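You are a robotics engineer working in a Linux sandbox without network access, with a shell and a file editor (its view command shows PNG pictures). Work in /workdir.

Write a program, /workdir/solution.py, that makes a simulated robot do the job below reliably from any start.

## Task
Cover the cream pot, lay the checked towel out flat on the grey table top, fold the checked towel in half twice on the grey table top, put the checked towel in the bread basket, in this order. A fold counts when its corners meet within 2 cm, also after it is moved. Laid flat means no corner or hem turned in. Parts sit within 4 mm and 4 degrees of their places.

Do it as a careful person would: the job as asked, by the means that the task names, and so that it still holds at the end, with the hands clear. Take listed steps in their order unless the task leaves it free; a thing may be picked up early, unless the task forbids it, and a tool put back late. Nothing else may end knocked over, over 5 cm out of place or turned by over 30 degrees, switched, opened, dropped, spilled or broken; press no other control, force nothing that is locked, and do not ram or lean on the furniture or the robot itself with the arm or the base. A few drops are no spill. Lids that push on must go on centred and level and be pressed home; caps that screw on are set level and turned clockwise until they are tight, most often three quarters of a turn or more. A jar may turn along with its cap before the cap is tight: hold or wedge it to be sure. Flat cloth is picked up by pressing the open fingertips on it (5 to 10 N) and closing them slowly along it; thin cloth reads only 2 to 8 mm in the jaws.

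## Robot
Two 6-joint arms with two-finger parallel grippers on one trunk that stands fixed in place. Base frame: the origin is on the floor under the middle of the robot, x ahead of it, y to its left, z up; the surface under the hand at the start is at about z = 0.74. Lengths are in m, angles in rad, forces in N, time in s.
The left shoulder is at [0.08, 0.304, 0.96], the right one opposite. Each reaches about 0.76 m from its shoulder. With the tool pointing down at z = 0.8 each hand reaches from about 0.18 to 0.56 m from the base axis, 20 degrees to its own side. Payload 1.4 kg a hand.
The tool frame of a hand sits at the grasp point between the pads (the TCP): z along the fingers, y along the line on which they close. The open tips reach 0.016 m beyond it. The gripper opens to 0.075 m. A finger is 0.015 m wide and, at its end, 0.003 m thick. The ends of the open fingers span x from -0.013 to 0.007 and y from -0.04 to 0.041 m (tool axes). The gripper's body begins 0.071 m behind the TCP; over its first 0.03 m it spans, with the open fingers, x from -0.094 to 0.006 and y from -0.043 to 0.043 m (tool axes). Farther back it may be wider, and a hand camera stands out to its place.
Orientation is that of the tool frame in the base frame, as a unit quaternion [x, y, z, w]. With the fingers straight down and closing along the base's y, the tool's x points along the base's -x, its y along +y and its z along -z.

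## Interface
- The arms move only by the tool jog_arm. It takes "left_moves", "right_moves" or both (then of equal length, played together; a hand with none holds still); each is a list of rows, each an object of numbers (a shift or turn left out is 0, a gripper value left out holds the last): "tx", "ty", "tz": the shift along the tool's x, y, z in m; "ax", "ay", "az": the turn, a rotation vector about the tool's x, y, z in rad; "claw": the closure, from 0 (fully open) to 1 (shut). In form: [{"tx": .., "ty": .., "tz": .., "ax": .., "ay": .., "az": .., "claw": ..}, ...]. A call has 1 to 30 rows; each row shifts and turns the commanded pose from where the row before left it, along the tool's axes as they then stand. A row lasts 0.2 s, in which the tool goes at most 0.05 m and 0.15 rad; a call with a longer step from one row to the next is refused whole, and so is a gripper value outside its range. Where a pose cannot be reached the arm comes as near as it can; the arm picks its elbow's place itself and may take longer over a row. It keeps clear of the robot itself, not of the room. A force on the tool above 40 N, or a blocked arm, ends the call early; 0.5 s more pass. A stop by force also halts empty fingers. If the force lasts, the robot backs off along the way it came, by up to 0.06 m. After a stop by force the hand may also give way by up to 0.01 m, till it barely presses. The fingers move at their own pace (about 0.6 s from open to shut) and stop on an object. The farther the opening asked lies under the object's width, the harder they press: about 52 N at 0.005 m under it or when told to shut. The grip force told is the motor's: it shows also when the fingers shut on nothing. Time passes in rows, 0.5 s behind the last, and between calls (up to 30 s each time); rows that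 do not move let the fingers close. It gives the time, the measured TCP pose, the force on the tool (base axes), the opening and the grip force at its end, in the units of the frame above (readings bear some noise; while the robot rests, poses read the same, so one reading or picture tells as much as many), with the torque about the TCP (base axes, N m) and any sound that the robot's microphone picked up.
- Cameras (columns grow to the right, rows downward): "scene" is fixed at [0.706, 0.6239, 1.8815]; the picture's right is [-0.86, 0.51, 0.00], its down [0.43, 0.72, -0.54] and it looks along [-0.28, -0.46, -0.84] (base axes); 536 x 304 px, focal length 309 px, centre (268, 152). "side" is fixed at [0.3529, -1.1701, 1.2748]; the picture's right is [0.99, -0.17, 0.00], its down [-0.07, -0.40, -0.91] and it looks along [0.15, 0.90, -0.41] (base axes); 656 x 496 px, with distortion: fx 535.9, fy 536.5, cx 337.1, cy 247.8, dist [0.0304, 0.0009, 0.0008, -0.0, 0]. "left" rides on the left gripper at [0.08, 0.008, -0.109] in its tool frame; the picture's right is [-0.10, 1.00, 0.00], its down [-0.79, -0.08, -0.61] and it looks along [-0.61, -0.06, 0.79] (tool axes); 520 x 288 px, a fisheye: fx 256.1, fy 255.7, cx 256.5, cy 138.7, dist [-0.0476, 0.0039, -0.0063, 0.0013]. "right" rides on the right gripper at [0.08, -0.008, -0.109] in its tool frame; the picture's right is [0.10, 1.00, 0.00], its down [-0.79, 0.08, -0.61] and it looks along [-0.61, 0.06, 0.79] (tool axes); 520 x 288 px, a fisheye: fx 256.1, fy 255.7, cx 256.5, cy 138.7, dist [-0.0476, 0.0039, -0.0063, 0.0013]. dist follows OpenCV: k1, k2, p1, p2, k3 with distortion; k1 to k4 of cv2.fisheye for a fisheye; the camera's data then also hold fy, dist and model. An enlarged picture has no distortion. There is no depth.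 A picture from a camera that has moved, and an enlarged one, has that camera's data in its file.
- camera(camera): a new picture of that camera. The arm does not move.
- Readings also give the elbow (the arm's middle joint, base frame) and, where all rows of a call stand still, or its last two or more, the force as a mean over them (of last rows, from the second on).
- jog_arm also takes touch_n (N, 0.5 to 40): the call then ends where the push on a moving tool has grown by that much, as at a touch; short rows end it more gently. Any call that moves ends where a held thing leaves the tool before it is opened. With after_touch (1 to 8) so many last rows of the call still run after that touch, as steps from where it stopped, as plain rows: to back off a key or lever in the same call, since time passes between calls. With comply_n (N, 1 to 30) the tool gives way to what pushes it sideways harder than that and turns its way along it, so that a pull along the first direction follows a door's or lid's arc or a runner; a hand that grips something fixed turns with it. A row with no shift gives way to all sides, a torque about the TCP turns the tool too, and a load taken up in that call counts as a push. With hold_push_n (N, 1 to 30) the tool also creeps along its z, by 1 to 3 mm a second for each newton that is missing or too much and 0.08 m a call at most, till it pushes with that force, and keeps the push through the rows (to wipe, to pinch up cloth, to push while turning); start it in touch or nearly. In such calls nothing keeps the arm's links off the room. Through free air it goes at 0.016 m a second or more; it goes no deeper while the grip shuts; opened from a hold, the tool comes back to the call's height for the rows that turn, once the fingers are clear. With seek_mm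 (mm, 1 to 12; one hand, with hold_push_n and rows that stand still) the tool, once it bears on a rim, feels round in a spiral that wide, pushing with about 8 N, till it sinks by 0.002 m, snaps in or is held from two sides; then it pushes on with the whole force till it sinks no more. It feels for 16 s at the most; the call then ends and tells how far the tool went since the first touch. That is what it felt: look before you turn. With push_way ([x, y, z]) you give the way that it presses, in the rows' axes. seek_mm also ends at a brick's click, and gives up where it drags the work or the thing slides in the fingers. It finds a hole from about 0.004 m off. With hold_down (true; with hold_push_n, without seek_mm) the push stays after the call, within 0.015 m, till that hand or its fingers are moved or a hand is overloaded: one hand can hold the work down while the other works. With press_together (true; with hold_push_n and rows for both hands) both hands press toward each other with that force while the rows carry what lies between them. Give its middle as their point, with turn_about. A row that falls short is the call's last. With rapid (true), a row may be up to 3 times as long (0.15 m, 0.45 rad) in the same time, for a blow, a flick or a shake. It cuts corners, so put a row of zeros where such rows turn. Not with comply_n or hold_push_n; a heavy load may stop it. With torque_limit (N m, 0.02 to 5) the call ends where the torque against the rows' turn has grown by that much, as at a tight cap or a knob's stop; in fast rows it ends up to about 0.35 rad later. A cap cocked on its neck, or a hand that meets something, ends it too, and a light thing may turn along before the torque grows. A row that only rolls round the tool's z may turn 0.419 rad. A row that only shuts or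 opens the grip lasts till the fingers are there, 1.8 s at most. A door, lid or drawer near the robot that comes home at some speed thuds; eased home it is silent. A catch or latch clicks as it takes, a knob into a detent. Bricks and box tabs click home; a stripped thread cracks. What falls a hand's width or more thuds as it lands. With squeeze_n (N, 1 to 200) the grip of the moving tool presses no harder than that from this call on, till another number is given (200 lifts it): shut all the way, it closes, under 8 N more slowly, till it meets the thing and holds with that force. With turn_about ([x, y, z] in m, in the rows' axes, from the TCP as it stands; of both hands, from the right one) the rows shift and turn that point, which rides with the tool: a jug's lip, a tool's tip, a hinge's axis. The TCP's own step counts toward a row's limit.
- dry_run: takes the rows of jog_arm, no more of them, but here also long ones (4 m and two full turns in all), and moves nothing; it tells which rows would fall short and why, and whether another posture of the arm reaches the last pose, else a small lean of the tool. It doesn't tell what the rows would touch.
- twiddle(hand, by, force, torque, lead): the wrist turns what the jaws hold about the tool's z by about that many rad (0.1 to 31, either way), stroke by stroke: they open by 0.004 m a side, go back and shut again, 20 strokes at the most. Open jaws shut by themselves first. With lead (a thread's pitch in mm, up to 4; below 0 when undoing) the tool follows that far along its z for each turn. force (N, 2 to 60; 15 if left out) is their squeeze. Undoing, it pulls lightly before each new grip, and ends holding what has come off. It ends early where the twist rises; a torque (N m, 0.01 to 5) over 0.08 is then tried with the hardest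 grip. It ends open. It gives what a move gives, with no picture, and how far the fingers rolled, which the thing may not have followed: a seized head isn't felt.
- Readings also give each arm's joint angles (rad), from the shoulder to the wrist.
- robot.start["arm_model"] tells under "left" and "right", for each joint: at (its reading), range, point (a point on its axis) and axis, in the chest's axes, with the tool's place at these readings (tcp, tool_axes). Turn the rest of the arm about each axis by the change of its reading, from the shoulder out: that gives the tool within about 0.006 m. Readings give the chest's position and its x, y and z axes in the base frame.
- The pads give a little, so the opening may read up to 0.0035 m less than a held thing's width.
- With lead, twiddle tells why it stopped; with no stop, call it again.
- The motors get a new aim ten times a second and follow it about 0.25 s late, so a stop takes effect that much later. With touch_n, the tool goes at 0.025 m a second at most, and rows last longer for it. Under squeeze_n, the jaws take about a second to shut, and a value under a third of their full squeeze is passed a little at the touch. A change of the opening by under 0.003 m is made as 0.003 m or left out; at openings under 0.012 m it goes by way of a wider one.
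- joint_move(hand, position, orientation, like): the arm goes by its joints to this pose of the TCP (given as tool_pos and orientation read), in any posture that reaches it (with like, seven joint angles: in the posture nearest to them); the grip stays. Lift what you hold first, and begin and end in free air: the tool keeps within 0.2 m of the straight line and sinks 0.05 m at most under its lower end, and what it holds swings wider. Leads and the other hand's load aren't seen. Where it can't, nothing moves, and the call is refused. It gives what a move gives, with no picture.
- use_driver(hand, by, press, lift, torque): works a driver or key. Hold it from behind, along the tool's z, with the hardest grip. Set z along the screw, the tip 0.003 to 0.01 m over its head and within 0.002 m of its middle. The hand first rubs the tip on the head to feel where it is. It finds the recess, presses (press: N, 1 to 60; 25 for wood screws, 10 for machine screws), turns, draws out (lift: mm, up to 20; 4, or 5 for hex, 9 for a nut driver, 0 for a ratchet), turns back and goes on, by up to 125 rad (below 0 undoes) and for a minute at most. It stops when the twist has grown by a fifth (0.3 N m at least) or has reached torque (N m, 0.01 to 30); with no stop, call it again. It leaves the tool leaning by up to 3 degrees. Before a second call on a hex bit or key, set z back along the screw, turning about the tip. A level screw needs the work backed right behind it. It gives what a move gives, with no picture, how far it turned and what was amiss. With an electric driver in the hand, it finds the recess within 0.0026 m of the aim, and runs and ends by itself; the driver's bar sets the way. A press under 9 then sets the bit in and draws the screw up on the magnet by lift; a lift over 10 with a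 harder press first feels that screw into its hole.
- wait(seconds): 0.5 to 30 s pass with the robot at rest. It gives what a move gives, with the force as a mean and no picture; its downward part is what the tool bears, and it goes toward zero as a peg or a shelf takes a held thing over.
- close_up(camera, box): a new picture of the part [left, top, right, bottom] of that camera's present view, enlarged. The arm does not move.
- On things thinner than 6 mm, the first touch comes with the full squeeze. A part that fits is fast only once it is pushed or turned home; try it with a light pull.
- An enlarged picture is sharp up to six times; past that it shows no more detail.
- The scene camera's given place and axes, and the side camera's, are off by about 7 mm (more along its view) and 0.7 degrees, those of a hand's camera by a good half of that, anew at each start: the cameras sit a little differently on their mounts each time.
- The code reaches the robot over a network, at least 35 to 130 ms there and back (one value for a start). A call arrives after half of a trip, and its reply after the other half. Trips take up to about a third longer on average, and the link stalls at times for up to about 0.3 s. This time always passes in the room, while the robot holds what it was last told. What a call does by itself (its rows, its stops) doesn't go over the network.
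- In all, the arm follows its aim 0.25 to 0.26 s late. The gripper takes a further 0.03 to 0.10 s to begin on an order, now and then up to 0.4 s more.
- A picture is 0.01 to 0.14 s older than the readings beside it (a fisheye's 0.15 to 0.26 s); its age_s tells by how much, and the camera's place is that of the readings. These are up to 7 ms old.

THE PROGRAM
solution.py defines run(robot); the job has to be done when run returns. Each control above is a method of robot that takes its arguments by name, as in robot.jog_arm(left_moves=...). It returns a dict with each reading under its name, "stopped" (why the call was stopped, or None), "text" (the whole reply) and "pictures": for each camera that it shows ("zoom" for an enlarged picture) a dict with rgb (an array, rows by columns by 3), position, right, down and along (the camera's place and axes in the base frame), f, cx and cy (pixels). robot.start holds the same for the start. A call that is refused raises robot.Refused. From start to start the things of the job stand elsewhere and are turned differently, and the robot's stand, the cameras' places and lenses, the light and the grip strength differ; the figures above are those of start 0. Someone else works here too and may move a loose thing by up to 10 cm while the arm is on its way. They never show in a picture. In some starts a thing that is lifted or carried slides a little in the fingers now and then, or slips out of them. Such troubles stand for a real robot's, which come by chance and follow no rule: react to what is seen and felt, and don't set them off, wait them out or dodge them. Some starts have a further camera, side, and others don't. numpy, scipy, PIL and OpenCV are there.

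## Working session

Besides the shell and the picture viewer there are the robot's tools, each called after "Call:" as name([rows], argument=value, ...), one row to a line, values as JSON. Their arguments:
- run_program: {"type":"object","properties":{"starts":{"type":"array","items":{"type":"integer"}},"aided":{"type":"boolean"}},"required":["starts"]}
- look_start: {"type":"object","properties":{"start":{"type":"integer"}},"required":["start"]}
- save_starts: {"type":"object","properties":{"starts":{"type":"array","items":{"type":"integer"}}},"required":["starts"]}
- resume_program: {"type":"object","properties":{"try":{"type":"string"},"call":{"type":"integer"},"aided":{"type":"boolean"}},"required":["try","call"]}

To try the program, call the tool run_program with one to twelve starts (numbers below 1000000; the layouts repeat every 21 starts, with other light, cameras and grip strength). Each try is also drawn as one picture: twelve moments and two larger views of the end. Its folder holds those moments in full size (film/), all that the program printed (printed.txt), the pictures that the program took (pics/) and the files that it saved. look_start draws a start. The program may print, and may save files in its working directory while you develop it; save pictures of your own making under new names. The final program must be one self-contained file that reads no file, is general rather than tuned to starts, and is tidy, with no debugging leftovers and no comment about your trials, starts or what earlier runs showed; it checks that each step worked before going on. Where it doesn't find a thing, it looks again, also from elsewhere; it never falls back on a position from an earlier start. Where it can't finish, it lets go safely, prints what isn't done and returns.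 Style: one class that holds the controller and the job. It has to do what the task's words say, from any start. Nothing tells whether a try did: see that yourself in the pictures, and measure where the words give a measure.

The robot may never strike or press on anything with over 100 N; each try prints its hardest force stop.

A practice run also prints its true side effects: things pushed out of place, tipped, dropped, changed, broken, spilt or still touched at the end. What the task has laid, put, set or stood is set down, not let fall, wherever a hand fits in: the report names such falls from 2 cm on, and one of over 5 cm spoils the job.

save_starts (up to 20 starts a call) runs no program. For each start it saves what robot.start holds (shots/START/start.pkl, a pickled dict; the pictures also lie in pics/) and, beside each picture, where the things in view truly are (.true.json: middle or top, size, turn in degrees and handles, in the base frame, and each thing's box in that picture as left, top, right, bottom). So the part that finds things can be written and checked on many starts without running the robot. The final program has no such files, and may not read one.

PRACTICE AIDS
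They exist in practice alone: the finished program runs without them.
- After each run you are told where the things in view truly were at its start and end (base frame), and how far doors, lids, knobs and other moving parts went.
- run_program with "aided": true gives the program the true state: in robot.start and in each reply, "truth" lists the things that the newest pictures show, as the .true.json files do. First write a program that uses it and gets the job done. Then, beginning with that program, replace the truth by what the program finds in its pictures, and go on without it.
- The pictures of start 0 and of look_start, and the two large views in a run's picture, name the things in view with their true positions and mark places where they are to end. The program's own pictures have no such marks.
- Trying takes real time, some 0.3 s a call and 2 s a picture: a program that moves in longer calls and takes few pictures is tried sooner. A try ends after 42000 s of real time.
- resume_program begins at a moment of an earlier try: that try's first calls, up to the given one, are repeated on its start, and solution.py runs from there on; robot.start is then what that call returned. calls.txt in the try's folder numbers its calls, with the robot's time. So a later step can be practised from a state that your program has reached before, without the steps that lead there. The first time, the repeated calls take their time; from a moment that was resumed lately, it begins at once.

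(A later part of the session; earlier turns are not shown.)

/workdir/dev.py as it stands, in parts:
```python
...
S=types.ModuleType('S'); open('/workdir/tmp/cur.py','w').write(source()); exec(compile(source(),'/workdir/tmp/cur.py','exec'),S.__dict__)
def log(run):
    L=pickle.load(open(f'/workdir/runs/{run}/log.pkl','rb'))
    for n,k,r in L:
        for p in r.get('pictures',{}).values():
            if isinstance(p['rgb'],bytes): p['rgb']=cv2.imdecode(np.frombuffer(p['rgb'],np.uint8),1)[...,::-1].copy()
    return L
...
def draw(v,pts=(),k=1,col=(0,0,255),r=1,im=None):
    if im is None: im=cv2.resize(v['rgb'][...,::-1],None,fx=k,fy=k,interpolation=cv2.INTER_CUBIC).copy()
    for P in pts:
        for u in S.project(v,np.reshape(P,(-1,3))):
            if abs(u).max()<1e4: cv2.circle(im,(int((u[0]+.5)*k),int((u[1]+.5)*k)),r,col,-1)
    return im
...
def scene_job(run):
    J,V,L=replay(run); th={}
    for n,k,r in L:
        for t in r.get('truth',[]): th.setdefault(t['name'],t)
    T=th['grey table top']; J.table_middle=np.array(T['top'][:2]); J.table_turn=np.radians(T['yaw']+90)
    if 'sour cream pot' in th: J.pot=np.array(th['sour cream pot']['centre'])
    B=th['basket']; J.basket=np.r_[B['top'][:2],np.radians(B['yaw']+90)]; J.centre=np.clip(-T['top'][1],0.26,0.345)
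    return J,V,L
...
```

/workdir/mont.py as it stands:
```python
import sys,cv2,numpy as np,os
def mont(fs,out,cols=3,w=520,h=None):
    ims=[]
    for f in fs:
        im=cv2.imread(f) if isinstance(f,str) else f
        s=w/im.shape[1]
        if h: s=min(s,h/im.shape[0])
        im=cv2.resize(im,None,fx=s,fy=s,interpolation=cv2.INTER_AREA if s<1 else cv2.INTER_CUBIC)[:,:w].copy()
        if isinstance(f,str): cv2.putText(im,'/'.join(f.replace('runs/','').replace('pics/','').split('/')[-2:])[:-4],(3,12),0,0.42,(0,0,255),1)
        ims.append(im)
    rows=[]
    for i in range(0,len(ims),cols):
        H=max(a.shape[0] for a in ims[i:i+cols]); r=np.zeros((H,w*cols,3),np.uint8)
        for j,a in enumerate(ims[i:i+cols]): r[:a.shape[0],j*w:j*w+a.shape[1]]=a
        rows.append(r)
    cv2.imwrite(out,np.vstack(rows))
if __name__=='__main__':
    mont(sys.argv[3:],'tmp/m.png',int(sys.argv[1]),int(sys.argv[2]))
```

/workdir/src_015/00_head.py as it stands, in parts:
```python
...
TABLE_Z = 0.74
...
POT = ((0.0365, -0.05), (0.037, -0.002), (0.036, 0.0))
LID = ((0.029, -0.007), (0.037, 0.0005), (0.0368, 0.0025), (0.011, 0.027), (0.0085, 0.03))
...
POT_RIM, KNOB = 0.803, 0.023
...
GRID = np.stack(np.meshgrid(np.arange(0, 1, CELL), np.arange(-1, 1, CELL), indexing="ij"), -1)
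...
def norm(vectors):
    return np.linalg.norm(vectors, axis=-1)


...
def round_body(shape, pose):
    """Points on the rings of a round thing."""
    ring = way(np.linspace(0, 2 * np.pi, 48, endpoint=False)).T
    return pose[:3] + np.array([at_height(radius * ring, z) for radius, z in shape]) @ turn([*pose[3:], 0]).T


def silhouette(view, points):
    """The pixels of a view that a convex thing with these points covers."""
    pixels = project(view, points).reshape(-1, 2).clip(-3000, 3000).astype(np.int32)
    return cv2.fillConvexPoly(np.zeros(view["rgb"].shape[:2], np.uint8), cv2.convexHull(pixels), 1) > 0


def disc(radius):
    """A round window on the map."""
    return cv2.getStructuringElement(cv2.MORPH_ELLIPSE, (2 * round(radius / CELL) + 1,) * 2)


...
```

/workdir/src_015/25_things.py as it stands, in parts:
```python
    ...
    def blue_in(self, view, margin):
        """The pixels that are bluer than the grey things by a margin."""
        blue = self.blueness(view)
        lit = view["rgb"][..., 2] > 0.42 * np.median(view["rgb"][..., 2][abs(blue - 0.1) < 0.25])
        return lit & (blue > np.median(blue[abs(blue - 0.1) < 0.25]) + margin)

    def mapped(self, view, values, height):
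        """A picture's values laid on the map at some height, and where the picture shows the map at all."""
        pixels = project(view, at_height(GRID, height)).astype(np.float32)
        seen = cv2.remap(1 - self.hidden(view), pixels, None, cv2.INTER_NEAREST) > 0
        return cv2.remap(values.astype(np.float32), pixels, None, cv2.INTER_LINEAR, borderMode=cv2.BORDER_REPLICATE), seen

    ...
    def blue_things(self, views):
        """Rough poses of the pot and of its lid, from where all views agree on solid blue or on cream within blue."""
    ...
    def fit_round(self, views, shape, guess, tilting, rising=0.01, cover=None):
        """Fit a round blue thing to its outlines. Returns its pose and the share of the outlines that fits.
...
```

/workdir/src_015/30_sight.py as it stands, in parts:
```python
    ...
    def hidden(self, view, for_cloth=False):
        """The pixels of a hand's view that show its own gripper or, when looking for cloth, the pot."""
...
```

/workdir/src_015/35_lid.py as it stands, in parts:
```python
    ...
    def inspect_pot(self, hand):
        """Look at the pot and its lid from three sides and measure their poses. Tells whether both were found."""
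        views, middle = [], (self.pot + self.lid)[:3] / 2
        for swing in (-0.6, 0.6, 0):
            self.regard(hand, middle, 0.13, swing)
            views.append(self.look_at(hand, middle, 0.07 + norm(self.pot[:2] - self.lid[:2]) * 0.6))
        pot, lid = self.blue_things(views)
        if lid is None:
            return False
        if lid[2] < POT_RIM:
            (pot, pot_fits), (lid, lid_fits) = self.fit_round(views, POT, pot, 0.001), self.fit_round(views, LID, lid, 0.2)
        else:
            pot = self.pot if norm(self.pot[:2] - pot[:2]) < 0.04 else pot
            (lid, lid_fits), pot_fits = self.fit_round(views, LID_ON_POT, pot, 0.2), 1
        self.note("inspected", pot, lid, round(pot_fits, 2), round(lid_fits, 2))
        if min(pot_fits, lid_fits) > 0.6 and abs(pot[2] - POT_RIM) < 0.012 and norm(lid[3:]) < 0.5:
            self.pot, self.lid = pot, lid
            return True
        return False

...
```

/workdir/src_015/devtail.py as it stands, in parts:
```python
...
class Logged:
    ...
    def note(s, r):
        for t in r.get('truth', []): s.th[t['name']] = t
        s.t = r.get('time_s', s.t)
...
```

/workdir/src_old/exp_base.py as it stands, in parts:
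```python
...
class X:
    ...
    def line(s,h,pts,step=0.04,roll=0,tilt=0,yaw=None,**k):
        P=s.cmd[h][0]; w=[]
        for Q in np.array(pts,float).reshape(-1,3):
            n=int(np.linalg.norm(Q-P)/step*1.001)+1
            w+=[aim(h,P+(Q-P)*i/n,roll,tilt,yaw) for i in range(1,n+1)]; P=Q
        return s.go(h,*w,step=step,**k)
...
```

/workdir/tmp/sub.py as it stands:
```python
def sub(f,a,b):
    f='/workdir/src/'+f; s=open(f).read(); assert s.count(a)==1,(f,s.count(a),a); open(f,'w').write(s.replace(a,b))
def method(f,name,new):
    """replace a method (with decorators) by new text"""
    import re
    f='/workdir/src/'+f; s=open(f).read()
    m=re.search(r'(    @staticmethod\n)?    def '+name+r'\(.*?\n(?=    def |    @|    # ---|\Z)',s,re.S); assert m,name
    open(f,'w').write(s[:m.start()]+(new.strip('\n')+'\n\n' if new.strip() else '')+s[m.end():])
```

```bash
cd /workdir && cat tmp/k3.py; cat tmp/p4.py; cat tmp/z.py; cat tmp/sub.py; nproc; free -g
```

```text
import sys; sys.path.insert(0,'.')
from dev import *
L=log('014_start2')
for s in range(21):
    J=job(L[0][2]); th=truth(s); J.follow=lambda *a,**k:None; J.settle=lambda *a,**k:None; J.opening=lambda h:.02; out=[]; J.note=lambda *a:out.append(a); J.look=lambda *a:None
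    J.pose=lambda h:(lambda A:(J.place[h][:3]-A@S.FINGERTIP,A))(J.orientation(h,J.place[h])); J.fit_round=lambda v,sh,g,*t:(g,1)
    J.pot=np.r_[th['sour cream pot']['centre'][:2],.803,0,0]; bad=[]
    for t in ([0,0],[0,.25],[0,-.25],[.25,0]):
        J.lid=np.r_[np.array(th['sour cream lid']['centre'])-[0,0,.011],t]
        try:
            for sw in (-.5,.5,0): J.regard("left",(J.pot+J.lid)[:3]/2,.13,sw*1.2)
            r=J.take_lid('left'); J.set_lid('left',*r,np.zeros(2)); bad.append(round(r[0],2))
        except RuntimeError as e: bad.append(str(e))
    print(s,bad)
for x,y,z,h,l in ((0.33, 0.3, 1.03, 1.2, 0),(0.35, 0.24, 1.02, -1.4, 0)): print(J.tilt_needed('left',np.r_[x,y,z,h,l,0]))
import sys; sys.path.insert(0,'.')
from dev import *
ims=[]; cols=int(sys.argv[2])
for a in sys.argv[3:]:
    s,ii=a.split(':'); J,V,L=scene_job(f'{sys.argv[1]}_start{s}')
    for i in ii.split(','):
        try:
            t,C=towel_at(J,V,L,int(i)); ims.append(label(show_towel(t,pts=C),f'{s}:{i} a={t.area:.2f}'))
        except RuntimeError as e: print(s,i,e)
mont(ims,'tmp/m.png',cols,1560//cols)
"""raw pictures: z.py RUN COLS s:calls (a call means the latest picture at or before it)"""
import sys; sys.path.insert(0,'.')
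from dev import *
ims=[]; cols=int(sys.argv[2])
for a in sys.argv[3:]:
    s,ii=a.split(':'); L=log(f'{sys.argv[1]}_start{s}')
    for i in map(int,ii.split(',')):
        j=max(q for q in range(1,i+1) if L[q][0] in('camera','close_up')); P=L[j][2]['pictures']; p=P.get('zoom') or P[L[j][1]['camera']]
        im=p['rgb'][...,::-1].copy(); ims.append(label(im,f"{s}:{j} {L[j][1]['camera']}"))
os.path.exists('tmp/m.png') and os.remove('tmp/m.png'); mont(ims,'tmp/m.png',cols,1560//cols)
def sub(f,a,b):
    f='/workdir/src/'+f; s=open(f).read(); assert s.count(a)==1,(f,s.count(a),a); open(f,'w').write(s.replace(a,b))
def method(f,name,new):
    """replace a method (with decorators) by new text"""
    import re
    f='/workdir/src/'+f; s=open(f).read()
    m=re.search(r'(    @staticmethod\n)?    def '+name+r'\(.*?\n(?=    def |    @|    # ---|\Z)',s,re.S); assert m,name
    open(f,'w').write(s[:m.start()]+(new.strip('\n')+'\n\n' if new.strip() else '')+s[m.end():])
2
               total        used        free      shared  buff/cache   available
Mem:               3           0           3           0           0           3
Swap:              0           0           0
```

```bash
cd /workdir && cat > tmp/b1.py <<'E'
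import sys; sys.path.insert(0,'.')
from dev import *
J,V,L=scene_job('015_start1'); J.note=lambda *a:print(*a)
ks=[k for k in V if 25<k<=32]; print(ks)
vs=[V[k] for k in ks]
print(J.blue_things(vs))
ims=[]
for v in vs:
    im=draw(v,[np.array([[.595,.196,.757]])],r=4); b=J.blue_in(v,.35); im2=im.copy(); im2[b]=(255,0,0); im2[J.hidden(v)>0]//=3; ims+= [im,im2]
mont(ims,'tmp/m.png',2,600)
E
OMP_NUM_THREADS=1 python3 tmp/b1.py
```

```text
[28, 30, 32]
blue [0.636 0.074] [0.7   0.044] [1.     1.     1.     0.6763 0.0265]
(array([0.636, 0.074, 0.803, 0.   , 0.   ]), array([0.7  , 0.044, 0.753, 0.   , 0.   ]))
```

View /workdir/tmp/m.png

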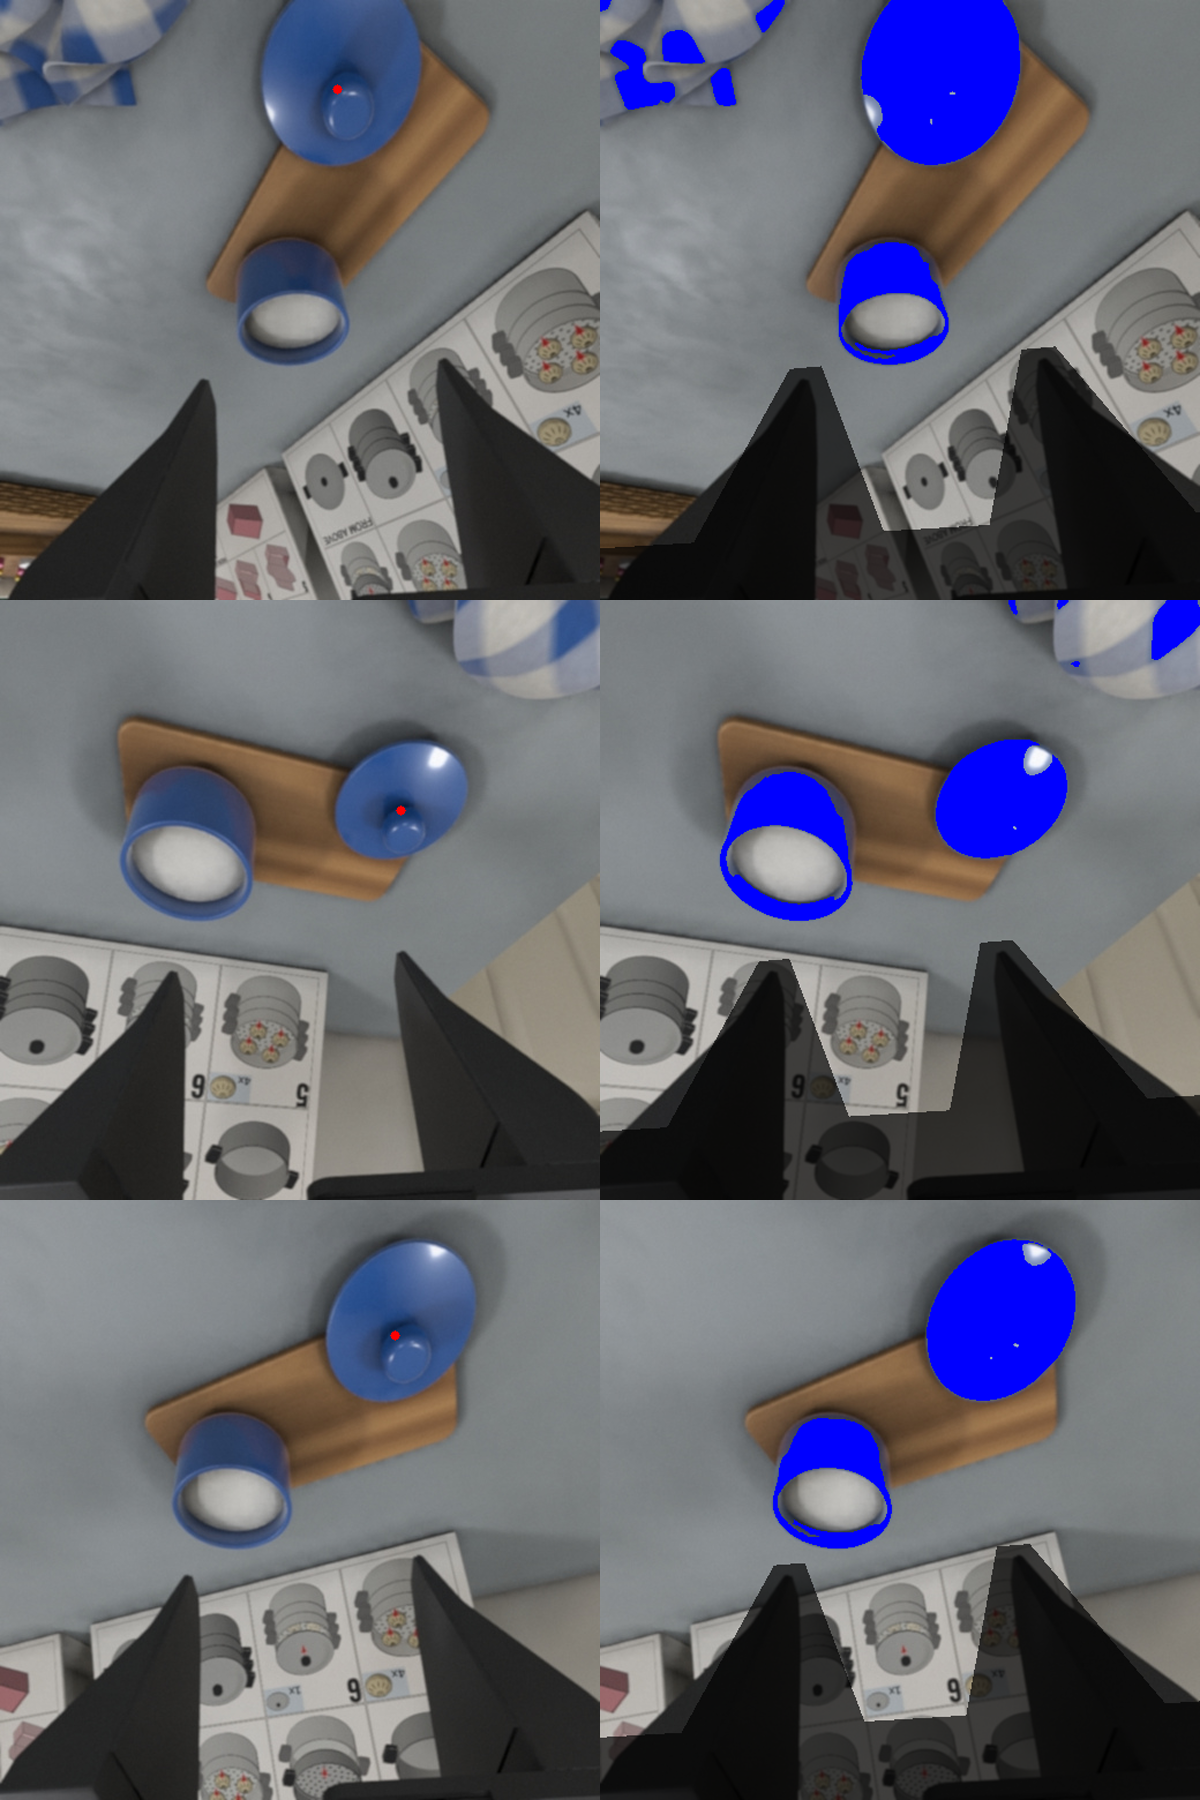

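```bash
cd /workdir && cat > tmp/ed1.py <<'E'
import sys; sys.path.insert(0,'tmp')
from sub import *
method('25_things.py','blue_things','''
    def agreed(self, views, masks, height, radius):
        """How well the views agree, for each point of the map, that a disc at some height lies within their masks."""
        maps = [self.mapped(view, mask, height) for view, mask in zip(views, masks)]
        share = sum(values * seen for values, seen in maps) / np.maximum(sum(seen for _, seen in maps), 2)
        return cv2.filter2D(share**2, -1, disc(radius) / disc(radius).sum())

    def blue_things(self, views):
        """Rough poses of the pot and of its lid, from where all views agree on solid blue or on cream within blue."""
        blues = [self.blue_in(view, 0.35) for view in views]
        solids = [blue.astype(np.uint8) for blue in blues]
        for solid in solids:
            for contour in cv2.findContours(solid, cv2.RETR_EXTERNAL, cv2.CHAIN_APPROX_SIMPLE)[0]:
                cv2.fillConvexPoly(solid, cv2.convexHull(contour), 1)
        low, high = (self.agreed(views, solids, height, 0.028) for height in (TABLE_Z + 0.017, POT_RIM - 0.012))
        cream = low * self.agreed(views, [solid & ~blue for solid, blue in zip(solids, blues)], POT_RIM - 0.008, 0.016)
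        is_open = cream.max() > 0.15
        best = np.unravel_index((low * high + 3 * is_open * cream).argmax(), low.shape)
        pot = np.r_[GRID[best], POT_RIM, 0, 0]
        if high[best] < 0.15:
            return None, None
        if not is_open:
            return pot, pot.copy()
        others = [solid & ~silhouette(view, round_body(POT, pot)) for view, solid in zip(views, solids)]
        low = self.agreed(views, others, TABLE_Z + 0.017, 0.028) * (norm(GRID - pot[:2]) > 0.06)
        self.note("blue", pot[:2], GRID.reshape(-1, 2)[low.argmax()], np.array([high[best], cream.max(), low.max()]))
        return pot, np.r_[GRID.reshape(-1, 2)[low.argmax()], TABLE_Z + 0.013, 0, 0] if low.max() > 0.3 else None
''')
sub('35_lid.py','''        if lid[2] < POT_RIM:
            (pot, pot_fits), (lid, lid_fits) = self.fit_round(views, POT, pot, 0.001), self.fit_round(views, LID, lid, 0.2)
''','''        if lid[2] < POT_RIM:
            (pot, pot_fits), (lid, lid_fits) = self.fit_round(views, POT, pot, 0.001), self.fit_round(views, LID, lid, 0.2)
            lid_fits *= lid[2] < POT_RIM - 0.025
''')
E
python3 tmp/ed1.py
cat > tmp/b2.py <<'E'
import sys; sys.path.insert(0,'.')
from dev import *
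for s in (0,1,2,4,5,6,7,9,12,14,15,16):
    J,V,L=scene_job(f'015_start{s}'); J.note=lambda *a:print('   ',*a)
    th={}
    for n,k,r in L:
        for t in r.get('truth',[]): th.setdefault(t['name'],t)
    print(s,th['sour cream pot']['centre'],th['sour cream lid']['centre'])
    J.blue_things([V[k] for k in V if k<=24 and V[k]['camera'] in S.HANDS]); J.blue_things([V[k] for k in V if 25<k<=32])
E
OMP_NUM_THREADS=1 python3 tmp/b2.py; sed -n 1,60p runs/015_start15/out.txt | cut -c1-200 | grep -v blue | head -40
```

```text
0 [0.535, 0.28, 0.775] [0.564, 0.436, 0.765]
    blue [0.544 0.284] [0.568 0.432] [0.628  0.4096 0.9409]
    blue [0.542 0.28 ] [0.562 0.434] [1. 1. 1.]
1 [0.634, 0.08, 0.775] [0.595, 0.196, 0.767]
    blue [0.63  0.068] [0.59  0.192] [0.67  0.495 1.   ]
    blue [0.64  0.072] [0.598 0.192] [1. 1. 1.]
2 [0.685, 0.13, 0.775] [0.734, 0.29, 0.764]
    blue [0.688 0.132] [0.724 0.282] [0.4705 0.3543 0.9606]
    blue [0.678 0.134] [0.726 0.29 ] [1.     0.9991 0.9943]
4 [0.585, -0.07, 0.775] [0.647, 0.035, 0.764]
    blue [ 0.594 -0.076] [0.64  0.032] [0.7404 0.6117 0.9767]
    blue [ 0.592 -0.078] [0.648 0.034] [1. 1. 1.]
5 [0.635, 0.08, 0.775] [0.607, 0.198, 0.767]
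    blue [0.636 0.088] [0.602 0.198] [0.6727 0.5635 0.9769]
    blue [0.638 0.086] [0.598 0.206] [1. 1. 1.]
6 [0.635, 0.18, 0.775] [0.656, 0.304, 0.767]
    blue [0.644 0.19 ] [0.648 0.314] [0.6864 0.6439 0.8174]
    blue [0.632 0.184] [0.654 0.312] [1. 1. 1.]
7 [0.635, 0.08, 0.775] [0.681, 0.192, 0.767]
    blue [0.638 0.084] [0.676 0.2  ] [0.6171 0.5269 0.9925]
    blue [0.63  0.082] [0.67 0.2 ] [1. 1. 1.]
9 [0.635, 0.18, 0.775] [0.695, 0.303, 0.764]
    blue [0.65 0.18] [0.692 0.304] [0.5555 0.4808 0.8075]
    blue [0.638 0.18 ] [0.694 0.308] [1. 1. 1.]
12 [0.585, 0.23, 0.775] [0.605, 0.341, 0.767]
    blue [0.568 0.232] [0.6   0.352] [0.6757 0.5104 0.7178]
    blue [0.582 0.228] [0.596 0.35 ] [1. 1. 1.]
14 [0.635, 0.28, 0.775] [0.693, 0.396, 0.765]
    blue [0.62 0.28] [0.692 0.406] [0.5701 0.3515 0.6506]
    blue [0.63  0.286] [0.682 0.404] [1. 1. 1.]
15 [0.535, 0.18, 0.775] [0.497, 0.336, 0.765]
    blue [0.53  0.176] [0.494 0.336] [0.7583 0.566  0.9908]
    blue [0.546 0.176] [0.498 0.34 ] [1. 1. 1.]
16 [0.635, 0.28, 0.775] [0.645, 0.432, 0.765]
    blue [0.644 0.284] [0.642 0.432] [0.5235 0.3898 0.8293]
    blue [0.634 0.284] [0.638 0.434] [1. 1. 1.]
[0 0s 0r] layout 15 7 0.6 (0.015,) (0, -1)
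[24 20s 77r] calibrated 2309
[25 20s 107r] table [ 0.493 -0.134  0.027] 0.16
[25 20s 107r]   ERR [ 8.    -9.     1.541]
[25 20s 116r] basket [ 0.305 -0.407  0.001] True
[25 20s 116r]   ERR [ 1.018 -5.344  0.038]
[25 20s 120r] board [ 0.532  0.228 -0.002] -0.001010744712523513 True
[32 48s 162r] inspected [0.531 0.184 0.811 0.    0.   ] [ 0.492  0.336  0.763 -0.22  -0.054] 1.0 1.0
[32 48s 162r]   TRUE [0.535, 0.18, 0.775] [0.497, 0.336, 0.765] 13
[35 51s 170r] lid near [ 0.487  0.338  0.758 -0.209 -0.043] 1.0 0.2
[40 57s 180r] lid grip 0.021 [-0.     0.    -0.001]
[43 60s 189r] lid held [ 0.554  0.275  0.85   0.008 -0.009] 1.0 [ 0.001  0.001 -0.001]
[43 60s 189r]   TRUE [0.535, 0.18, 0.775] [0.56, 0.271, 0.856] 1
[47 64s 200r] pot near [0.529 0.182 0.811 0.    0.   ] 0.21 [-1.686 -1.641 -0.   ]
[47 64s 200r] TROUBLE lid the pot is not where it was
[56 78s 228r] inspected [0.53  0.183 0.811 0.    0.   ] [ 0.507  0.351  0.762 -0.166 -0.015] 1.0 0.99
[56 78s 228r]   TRUE [0.535, 0.18, 0.775] [0.513, 0.352, 0.763] 9
[61 84s 238r] lid near [ 0.503  0.354  0.757 -0.147 -0.011] 1.0 0.2
[64 87s 246r] lid grip 0.021 [ 0.001 -0.001 -0.001]
[67 91s 254r] lid held [ 0.551  0.275  0.851 -0.003 -0.   ] 1.0 [0.    0.001 0.   ]
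[67 91s 254r]   TRUE [0.535, 0.18, 0.775] [0.557, 0.272, 0.857] 0
[71 95s 264r] pot near [0.53  0.181 0.811 0.    0.   ] 0.21 [-0.444 -1.834 -0.057]
[71 95s 264r] TROUBLE lid the pot is not where it was
[80 108s 294r] inspected [0.53  0.183 0.811 0.    0.   ] [ 0.519  0.354  0.762 -0.162 -0.012] 1.0 0.98
[80 108s 294r]   TRUE [0.534, 0.18, 0.775] [0.525, 0.354, 0.763] 8
[85 114s 305r] lid near [ 0.515  0.356  0.756 -0.141 -0.012] 1.0 0.2
[90 120s 317r] lid grip 0.021 [-0.003 -0.    -0.002]
[93 123s 326r] lid held [ 0.552  0.274  0.85   0.005 -0.012] 1.0 [ 0.001  0.001 -0.   ]
[93 123s 326r]   TRUE [0.534, 0.18, 0.775] [0.558, 0.271, 0.856] 1
[97 127s 336r] pot near [0.53  0.181 0.811 0.    0.   ] 0.29 [-0.485 -2.061 -0.11 ]
[97 127s 336r] TROUBLE lid the pot is not where it was
[106 141s 370r] inspected [0.53  0.183 0.811 0.    0.   ] [ 0.539  0.358  0.758 -0.016 -0.019] 1.0 0.99
[106 141s 370r]   TRUE [0.534, 0.18, 0.775] [0.545, 0.357, 0.759] 0
[109 145s 379r] lid near [ 0.535  0.361  0.752 -0.001 -0.012] 1.0 0.2
[113 149s 388r] lid grip 0.0208 [ 0.001 -0.    -0.001]
[116 152s 398r] lid held [ 0.554  0.275  0.854  0.006 -0.007] 1.0 [ 0.001  0.001 -0.001]
[116 152s 398r]   TRUE [0.534, 0.18, 0.775] [0.56, 0.272, 0.86] 0
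[120 156s 411r] pot near [0.53  0.182 0.811 0.    0.   ] 0.29 [-0.395 -1.027 -0.114]
[120 156s 411r] TROUBLE lid the pot is not where it was
[129 169s 447r] inspected [0.53  0.183 0.811 0.    0.   ] [ 0.54   0.358  0.758 -0.009 -0.014] 1.0 0.99
```

```bash
cd /workdir && cat > tmp/lag.py <<'E'
import sys; sys.path.insert(0,'.')
from dev import *
L=log('015_start7')
print([k for k in L[5][2]],[k for k in L[2][2]])
n=0
for i in range(1,len(L)-1):
    a,k,r=L[i]
    if a!='jog_arm': continue
    for h in S.HANDS:
        rows=k.get(h+'_moves')
        if not rows: continue
        v=np.array([rows[-1].get(q,0) for q in('tx','ty','tz')])
        r2=L[i+1][2]
        if S.norm(v)>0.015 and h+'_tool_pos' in r2 and not (L[i+1][0]=='jog_arm' and L[i+1][1].get(h+'_moves')):
            print(i,h,len(rows),'last step',round(S.norm(v)*1000),'later moved',((np.array(r2[h+'_tool_pos'])-r[h+'_tool_pos'])*1000).round(1),round(r2['time_s']-r['time_s'],2), 'dur',round(r['time_s']-L[i-1][2].get('time_s',0),2))
E
OMP_NUM_THREADS=1 python3 tmp/lag.py | head -50
```

```text
['stopped', 'text', 'taken', 'truth', 'pictures'] ['stopped', 'text', 'taken', 'truth', 'pictures']
68 right 14 last step 19 later moved [-0.3 -0.5  0. ] 2.8 dur 92.0
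77 left 20 last step 30 later moved [-0.3  0.4 -0.2] 3.8 dur 4.6
148 left 14 last step 17 later moved [-0.2  0.2 -0.1] 3.3 dur 232.6
175 left 14 last step 20 later moved [-0.3  0.6 -0.1] 3.2 dur 279.3
```

```bash
cd /workdir && cat > tmp/chain.py <<'E'
import numpy as np, cv2
def lagged(rows,model,dt,extra=0.6):
    P=np.vstack([[0,0],np.cumsum(rows,0)]); t=np.arange(0,len(rows)*.2+extra,dt); tk=np.arange(len(P))*.2
    d,t1,t2=model; u=np.c_[np.interp(t-d,tk,P[:,0]),np.interp(t-d,tk,P[:,1])]
    for tau in (t1,t2):
        if tau:
            y=np.zeros(2); o=[]
            for q in u: y=y+(q-y)*dt/tau; o.append(y)
            u=np.array(o)
    return u
def sim(rows,h0,model,L=.31,n=10,mu=.6,damp=.5,dt=.001,edge=-9):
    u=lagged(rows,model,dt)+[0,h0]; l=L/n
    X=u[0]+np.outer(np.arange(n+1),[0,-l]); V=np.zeros_like(X); w=np.r_[0,np.ones(n-1),2]; first=None; frames=[]
    for i,q in enumerate(u):
        V[:,1]-=9.81*dt; V*=1-damp*dt; Y=X+V*dt; Y[0]=q
        for it in range(12):
            for par in (0,1):
                a=np.arange(par,n,2); d=Y[a+1]-Y[a]; m=np.hypot(*d.T)[:,None]; c=d*(1-l/m)/(w[a]+w[a+1])[:,None]
                Y[a]+=c*w[a,None]; Y[a+1]-=c*w[a+1,None]
        pen=np.where(Y[:,0]>edge,np.maximum(-Y[:,1],0),0); Y[:,1]+=pen; s=Y[:,0]-X[:,0]; Y[:,0]-=np.sign(s)*np.minimum(abs(s),mu*pen)
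        V=(Y-X)/dt; X=Y
        if first is None and pen[-1]>0: d=X[-3]-X[-1]; first=(i*dt,X[-1,0],np.degrees(np.arctan2(d[0],d[1])),X[0].copy(),V[-1].copy())
        if i%100==0: frames.append(X.copy())
    return first,X,frames
MODELS=[(.05,.2,0),(.1,.075,.075),(.2,.05,0)]
def show(sets,f='tmp/m.png'):
    R=[]
    for rows,h0 in sets:
        ims=[]
        for m in MODELS:
            first,X,F=sim(np.array(rows),h0,m); im=np.full((260,520,3),255,np.uint8); px=lambda P:(np.c_[330+P[:,0]*600,240-P[:,1]*600]).astype(np.int32)
            cv2.line(im,(0,240),(520,240),(0,0,0))
            for k,P in enumerate(F): cv2.polylines(im,[px(P)],False,(255-k*10,60,k*10),1)
            print(m,'t %.2f land %.3f tilt %.0f'%first[:3],'hand',first[3].round(3),'v',first[4].round(2),'minx %.3f'%min(P[:,0].min() for P in F),'end tip %.3f hand %.3f span %.3f'%(X[-1,0],X[0,0],X[0,0]-X[-1,0])); ims.append(im)
        R.append(np.hstack(ims)); print()
    cv2.imwrite(f,np.vstack(R))
if __name__=='__main__':
    S=[]
    for v in (.05,.075,.1):
        S.append(([(-v,0),(-v,0),(v,-.06),(v*.8,-.09),(.03,-.07),(.02,-.06),(.01,-.03)],.345))
    S.append(([(-.06,0),(-.06,0),(0,-.02),(.06,-.09),(.05,-.09),(.03,-.06),(.02,-.05)],.345))
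    show(S)
E
time python3 tmp/chain.py
```

```text
(0.05, 0.2, 0) t 0.74 land -0.132 tilt 15 hand [-0.056  0.3  ] v [-0.32 -0.15] minx -0.151 end tip -0.147 hand 0.049 span 0.197
(0.1, 0.075, 0.075) t 0.80 land -0.155 tilt 18 hand [-0.058  0.294] v [-0.35 -0.1 ] minx -0.171 end tip -0.163 hand 0.050 span 0.213
(0.2, 0.05, 0) t 0.89 land -0.185 tilt 35 hand [-0.043  0.267] v [-0.12 -0.04] minx -0.185 end tip -0.164 hand 0.050 span 0.214

(0.05, 0.2, 0) t 0.87 land -0.210 tilt 54 hand [-0.057  0.258] v [ 0.13 -0.07] minx -0.217 end tip -0.160 hand 0.044 span 0.204
(0.1, 0.075, 0.075) t 0.96 land -0.221 tilt 71 hand [-0.041  0.232] v [ 0.48 -0.5 ] minx -0.248 end tip -0.163 hand 0.045 span 0.208
(0.2, 0.05, 0) t 1.07 land -0.194 tilt 84 hand [-0.013  0.188] v [ 0.   -0.01] minx -0.268 end tip -0.161 hand 0.045 span 0.206

(0.05, 0.2, 0) t 0.92 land -0.238 tilt 64 hand [-0.061  0.24 ] v [ 0.45 -0.43] minx -0.282 end tip -0.156 hand 0.039 span 0.195
(0.1, 0.075, 0.075) t 1.01 land -0.235 tilt 82 hand [-0.04   0.212] v [ 0.08 -0.34] minx -0.307 end tip -0.157 hand 0.040 span 0.197
(0.2, 0.05, 0) t 1.08 land -0.149 tilt 90 hand [-0.018  0.185] v [ 0. -1.] minx -0.325 end tip -0.108 hand 0.040 span 0.148

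(0.05, 0.2, 0) t 0.87 land -0.193 tilt 23 hand [-0.088  0.291] v [ 0.   -0.05] minx -0.187 end tip -0.155 hand 0.038 span 0.194
(0.1, 0.075, 0.075) t 0.94 land -0.222 tilt 31 hand [-0.088  0.278] v [ 0.01 -0.22] minx -0.220 end tip -0.110 hand 0.040 span 0.150
(0.2, 0.05, 0) t 0.99 land -0.237 tilt 39 hand [-0.078  0.262] v [ 0.19 -0.25] minx -0.236 end tip -0.171 hand 0.040 span 0.211

real	0m10.802s
user	0m10.885s
sys	0m0.016s
```

View /workdir/tmp/m.png

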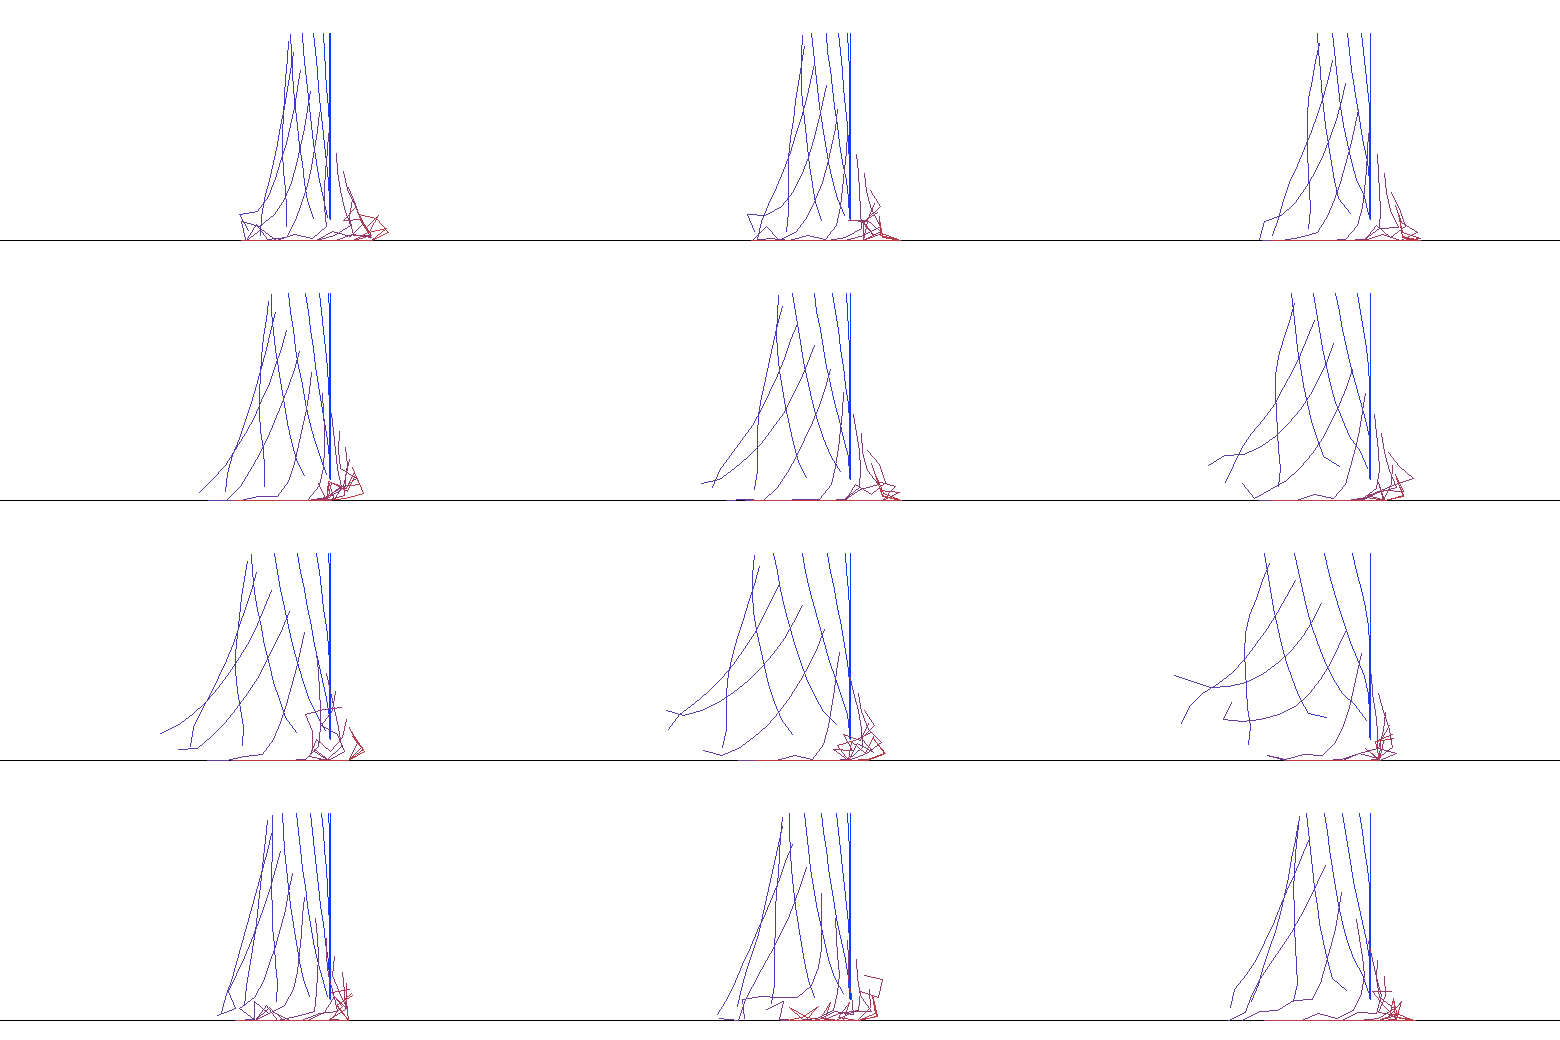

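```bash
cd /workdir && cat > tmp/chain2.py <<'E'
import numpy as np,sys
sys.path.insert(0,'tmp')
from chain import MODELS,show
def batch(R,h0,model,L=.31,n=8,mu=.6,damp=.7,dt=.002,stiff=.02):
    B,K,_=R.shape; P=np.concatenate([np.zeros((B,1,2)),np.cumsum(R,1)],1); P[...,1]+=h0[:,None]; l=L/n
    d,t1,t2=model; y1=P[:,0].copy(); y2=y1.copy(); X=y1[:,None]+np.outer(np.arange(n+1),[0,-l]); V=np.zeros_like(X); w=np.r_[0,np.ones(n-1),2]
    got=np.zeros(B,bool); ang=np.zeros(B); vx=np.zeros(B); hmin=np.zeros(B); tmin=np.zeros(B); back=np.zeros(B); x1=np.zeros(B)
    for t in np.arange(0,K*.2+.6,dt):
        s=np.clip((t-d)/.2,0,K-1e-9); k=int(s); u=P[:,k]+(s-k)*R[:,k]
        y1+=(u-y1)*dt/t1; y2=y2+(y1-y2)*dt/t2 if t2 else y1
        V[...,1]-=9.81*dt; V*=1-damp*dt; Y=X+V*dt; Y[:,0]=y2
        c=(Y[:,:-2]+Y[:,2:]-2*Y[:,1:-1])*.002; Y[:,1:-1]+=2*c; Y[:,:-2]-=c; Y[:,2:]-=c; Y[:,0]=y2
        for it in range(8):
            for par in (0,1):
                a=np.arange(par,n,2); e=Y[:,a+1]-Y[:,a]; m=np.sqrt((e*e).sum(-1))[...,None]; c=e*(1-l/m)/(w[a]+w[a+1])[:,None]
                Y[:,a]+=c*w[a,None]; Y[:,a+1]-=c*w[a+1,None]
        pen=np.maximum(-Y[...,1],0); Y[...,1]+=pen; s=Y[...,0]-X[...,0]; Y[...,0]-=np.sign(s)*np.minimum(abs(s),mu*pen)
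        new=~got&(pen[:,-1]>0); e=Y[:,-3]-Y[:,-1]; ang[new]=np.degrees(np.arctan2(e[new,0],e[new,1])); vx[new]=V[new,-1,0]; x1[new]=Y[new,-1,0]; got|=new
        V=(Y-X)/dt; X=Y; hmin=np.minimum(hmin,y2[:,0]); tmin=np.minimum(tmin,X[:,-1,0])
    return dict(ang=ang,vx=vx,tip=X[:,-1,0],hand=X[:,0,0],cmin=P[...,0].min(1),hmin=hmin,tmin=tmin,x1=x1,z=X[:,0,1])
def rows_of(p):
    R=p[:,1:11].reshape(-1,5,2).copy(); R*=np.minimum(1,.125/np.linalg.norm(R,axis=-1,keepdims=True)); h0=np.clip(p[:,0],.345,.42)
    end=R.sum(1); goal=np.c_[p[:,11]-end[:,0],.03-h0-end[:,1]]
    return np.concatenate([R,np.stack([goal*.4,goal*.35,goal*.25],1)],1),h0
if __name__=='__main__':
    rng=np.random.default_rng(0); m=np.r_[.36,-.07,0,-.07,-.01,.05,-.07,.07,-.09,.04,-.07,.09]; sd=np.r_[.02,[.025]*10,.03]
    for g in range(14):
        p=m+sd*rng.standard_normal((300,12)); R,h0=rows_of(p); sc=[]
        for M in MODELS:
            o=batch(R,h0,M); sc.append((o['cmin']-o['tip'])-3*np.maximum(.297-(o['hand']-o['tip']),0)-.003*np.maximum(50-o['ang'],0)-.2*np.maximum(-o['vx']-.05,0)-.3*abs(o['tmin']-o['tip'])-.002*np.maximum(o['ang']-85,0))
        s=.5*np.min(sc,0)+.5*np.mean(sc,0)-.15*np.linalg.norm(R,axis=-1).max(1); b=np.argsort(-s)[:30]; m=p[b].mean(0); sd=.6*p[b].std(0)+.45*sd
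        print(g,s[b].mean().round(3),flush=True)
    R,h0=rows_of(m[None]); print(R[0].round(3).tolist(),h0)
    for M in MODELS: print({k:v.round(3)[0] for k,v in batch(R,h0,M).items()})
    show([(R[0],h0[0])])
E
time OMP_NUM_THREADS=1 python3 tmp/chain2.py
```

```text
0 -0.094
1 -0.045
2 -0.02
3 -0.005
4 0.006
5 0.012
6 0.027
7 0.029
8 0.032
9 0.034
10 0.038
11 0.038
12 0.043
13 0.045
[[-0.068, 0.028], [-0.125, -0.006], [0.06, -0.077], [-0.006, -0.125], [0.011, -0.117], [0.062, -0.016], [0.054, -0.014], [0.039, -0.01]] [0.36511895]
{'ang': np.float64(43.272), 'vx': np.float64(0.01), 'tip': np.float64(-0.277), 'hand': np.float64(0.024), 'cmin': np.float64(-0.193), 'hmin': np.float64(-0.136), 'tmin': np.float64(-0.277), 'x1': np.float64(-0.269), 'z': np.float64(0.031)}
{'ang': np.float64(59.409), 'vx': np.float64(0.14), 'tip': np.float64(-0.278), 'hand': np.float64(0.026), 'cmin': np.float64(-0.193), 'hmin': np.float64(-0.158), 'tmin': np.float64(-0.309), 'x1': np.float64(-0.307), 'z': np.float64(0.03)}
{'ang': np.float64(78.899), 'vx': np.float64(0.309), 'tip': np.float64(-0.277), 'hand': np.float64(0.027), 'cmin': np.float64(-0.193), 'hmin': np.float64(-0.176), 'tmin': np.float64(-0.328), 'x1': np.float64(-0.317), 'z': np.float64(0.03)}
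(0.05, 0.2, 0) t 0.91 land -0.279 tilt 69 hand [-0.136  0.25 ] v [ 0.   -0.28] minx -0.281 end tip -0.217 hand 0.024 span 0.241
(0.1, 0.075, 0.075) t 1.02 land -0.309 tilt 87 hand [-0.137  0.205] v [ 0.   -0.27] minx -0.318 end tip -0.215 hand 0.026 span 0.241
(0.2, 0.05, 0) t 1.04 land -0.255 tilt 39 hand [-0.137  0.19 ] v [-0.16 -0.1 ] minx -0.329 end tip -0.211 hand 0.027 span 0.238

real	1m6.674s
user	1m6.625s
sys	0m0.032s
```

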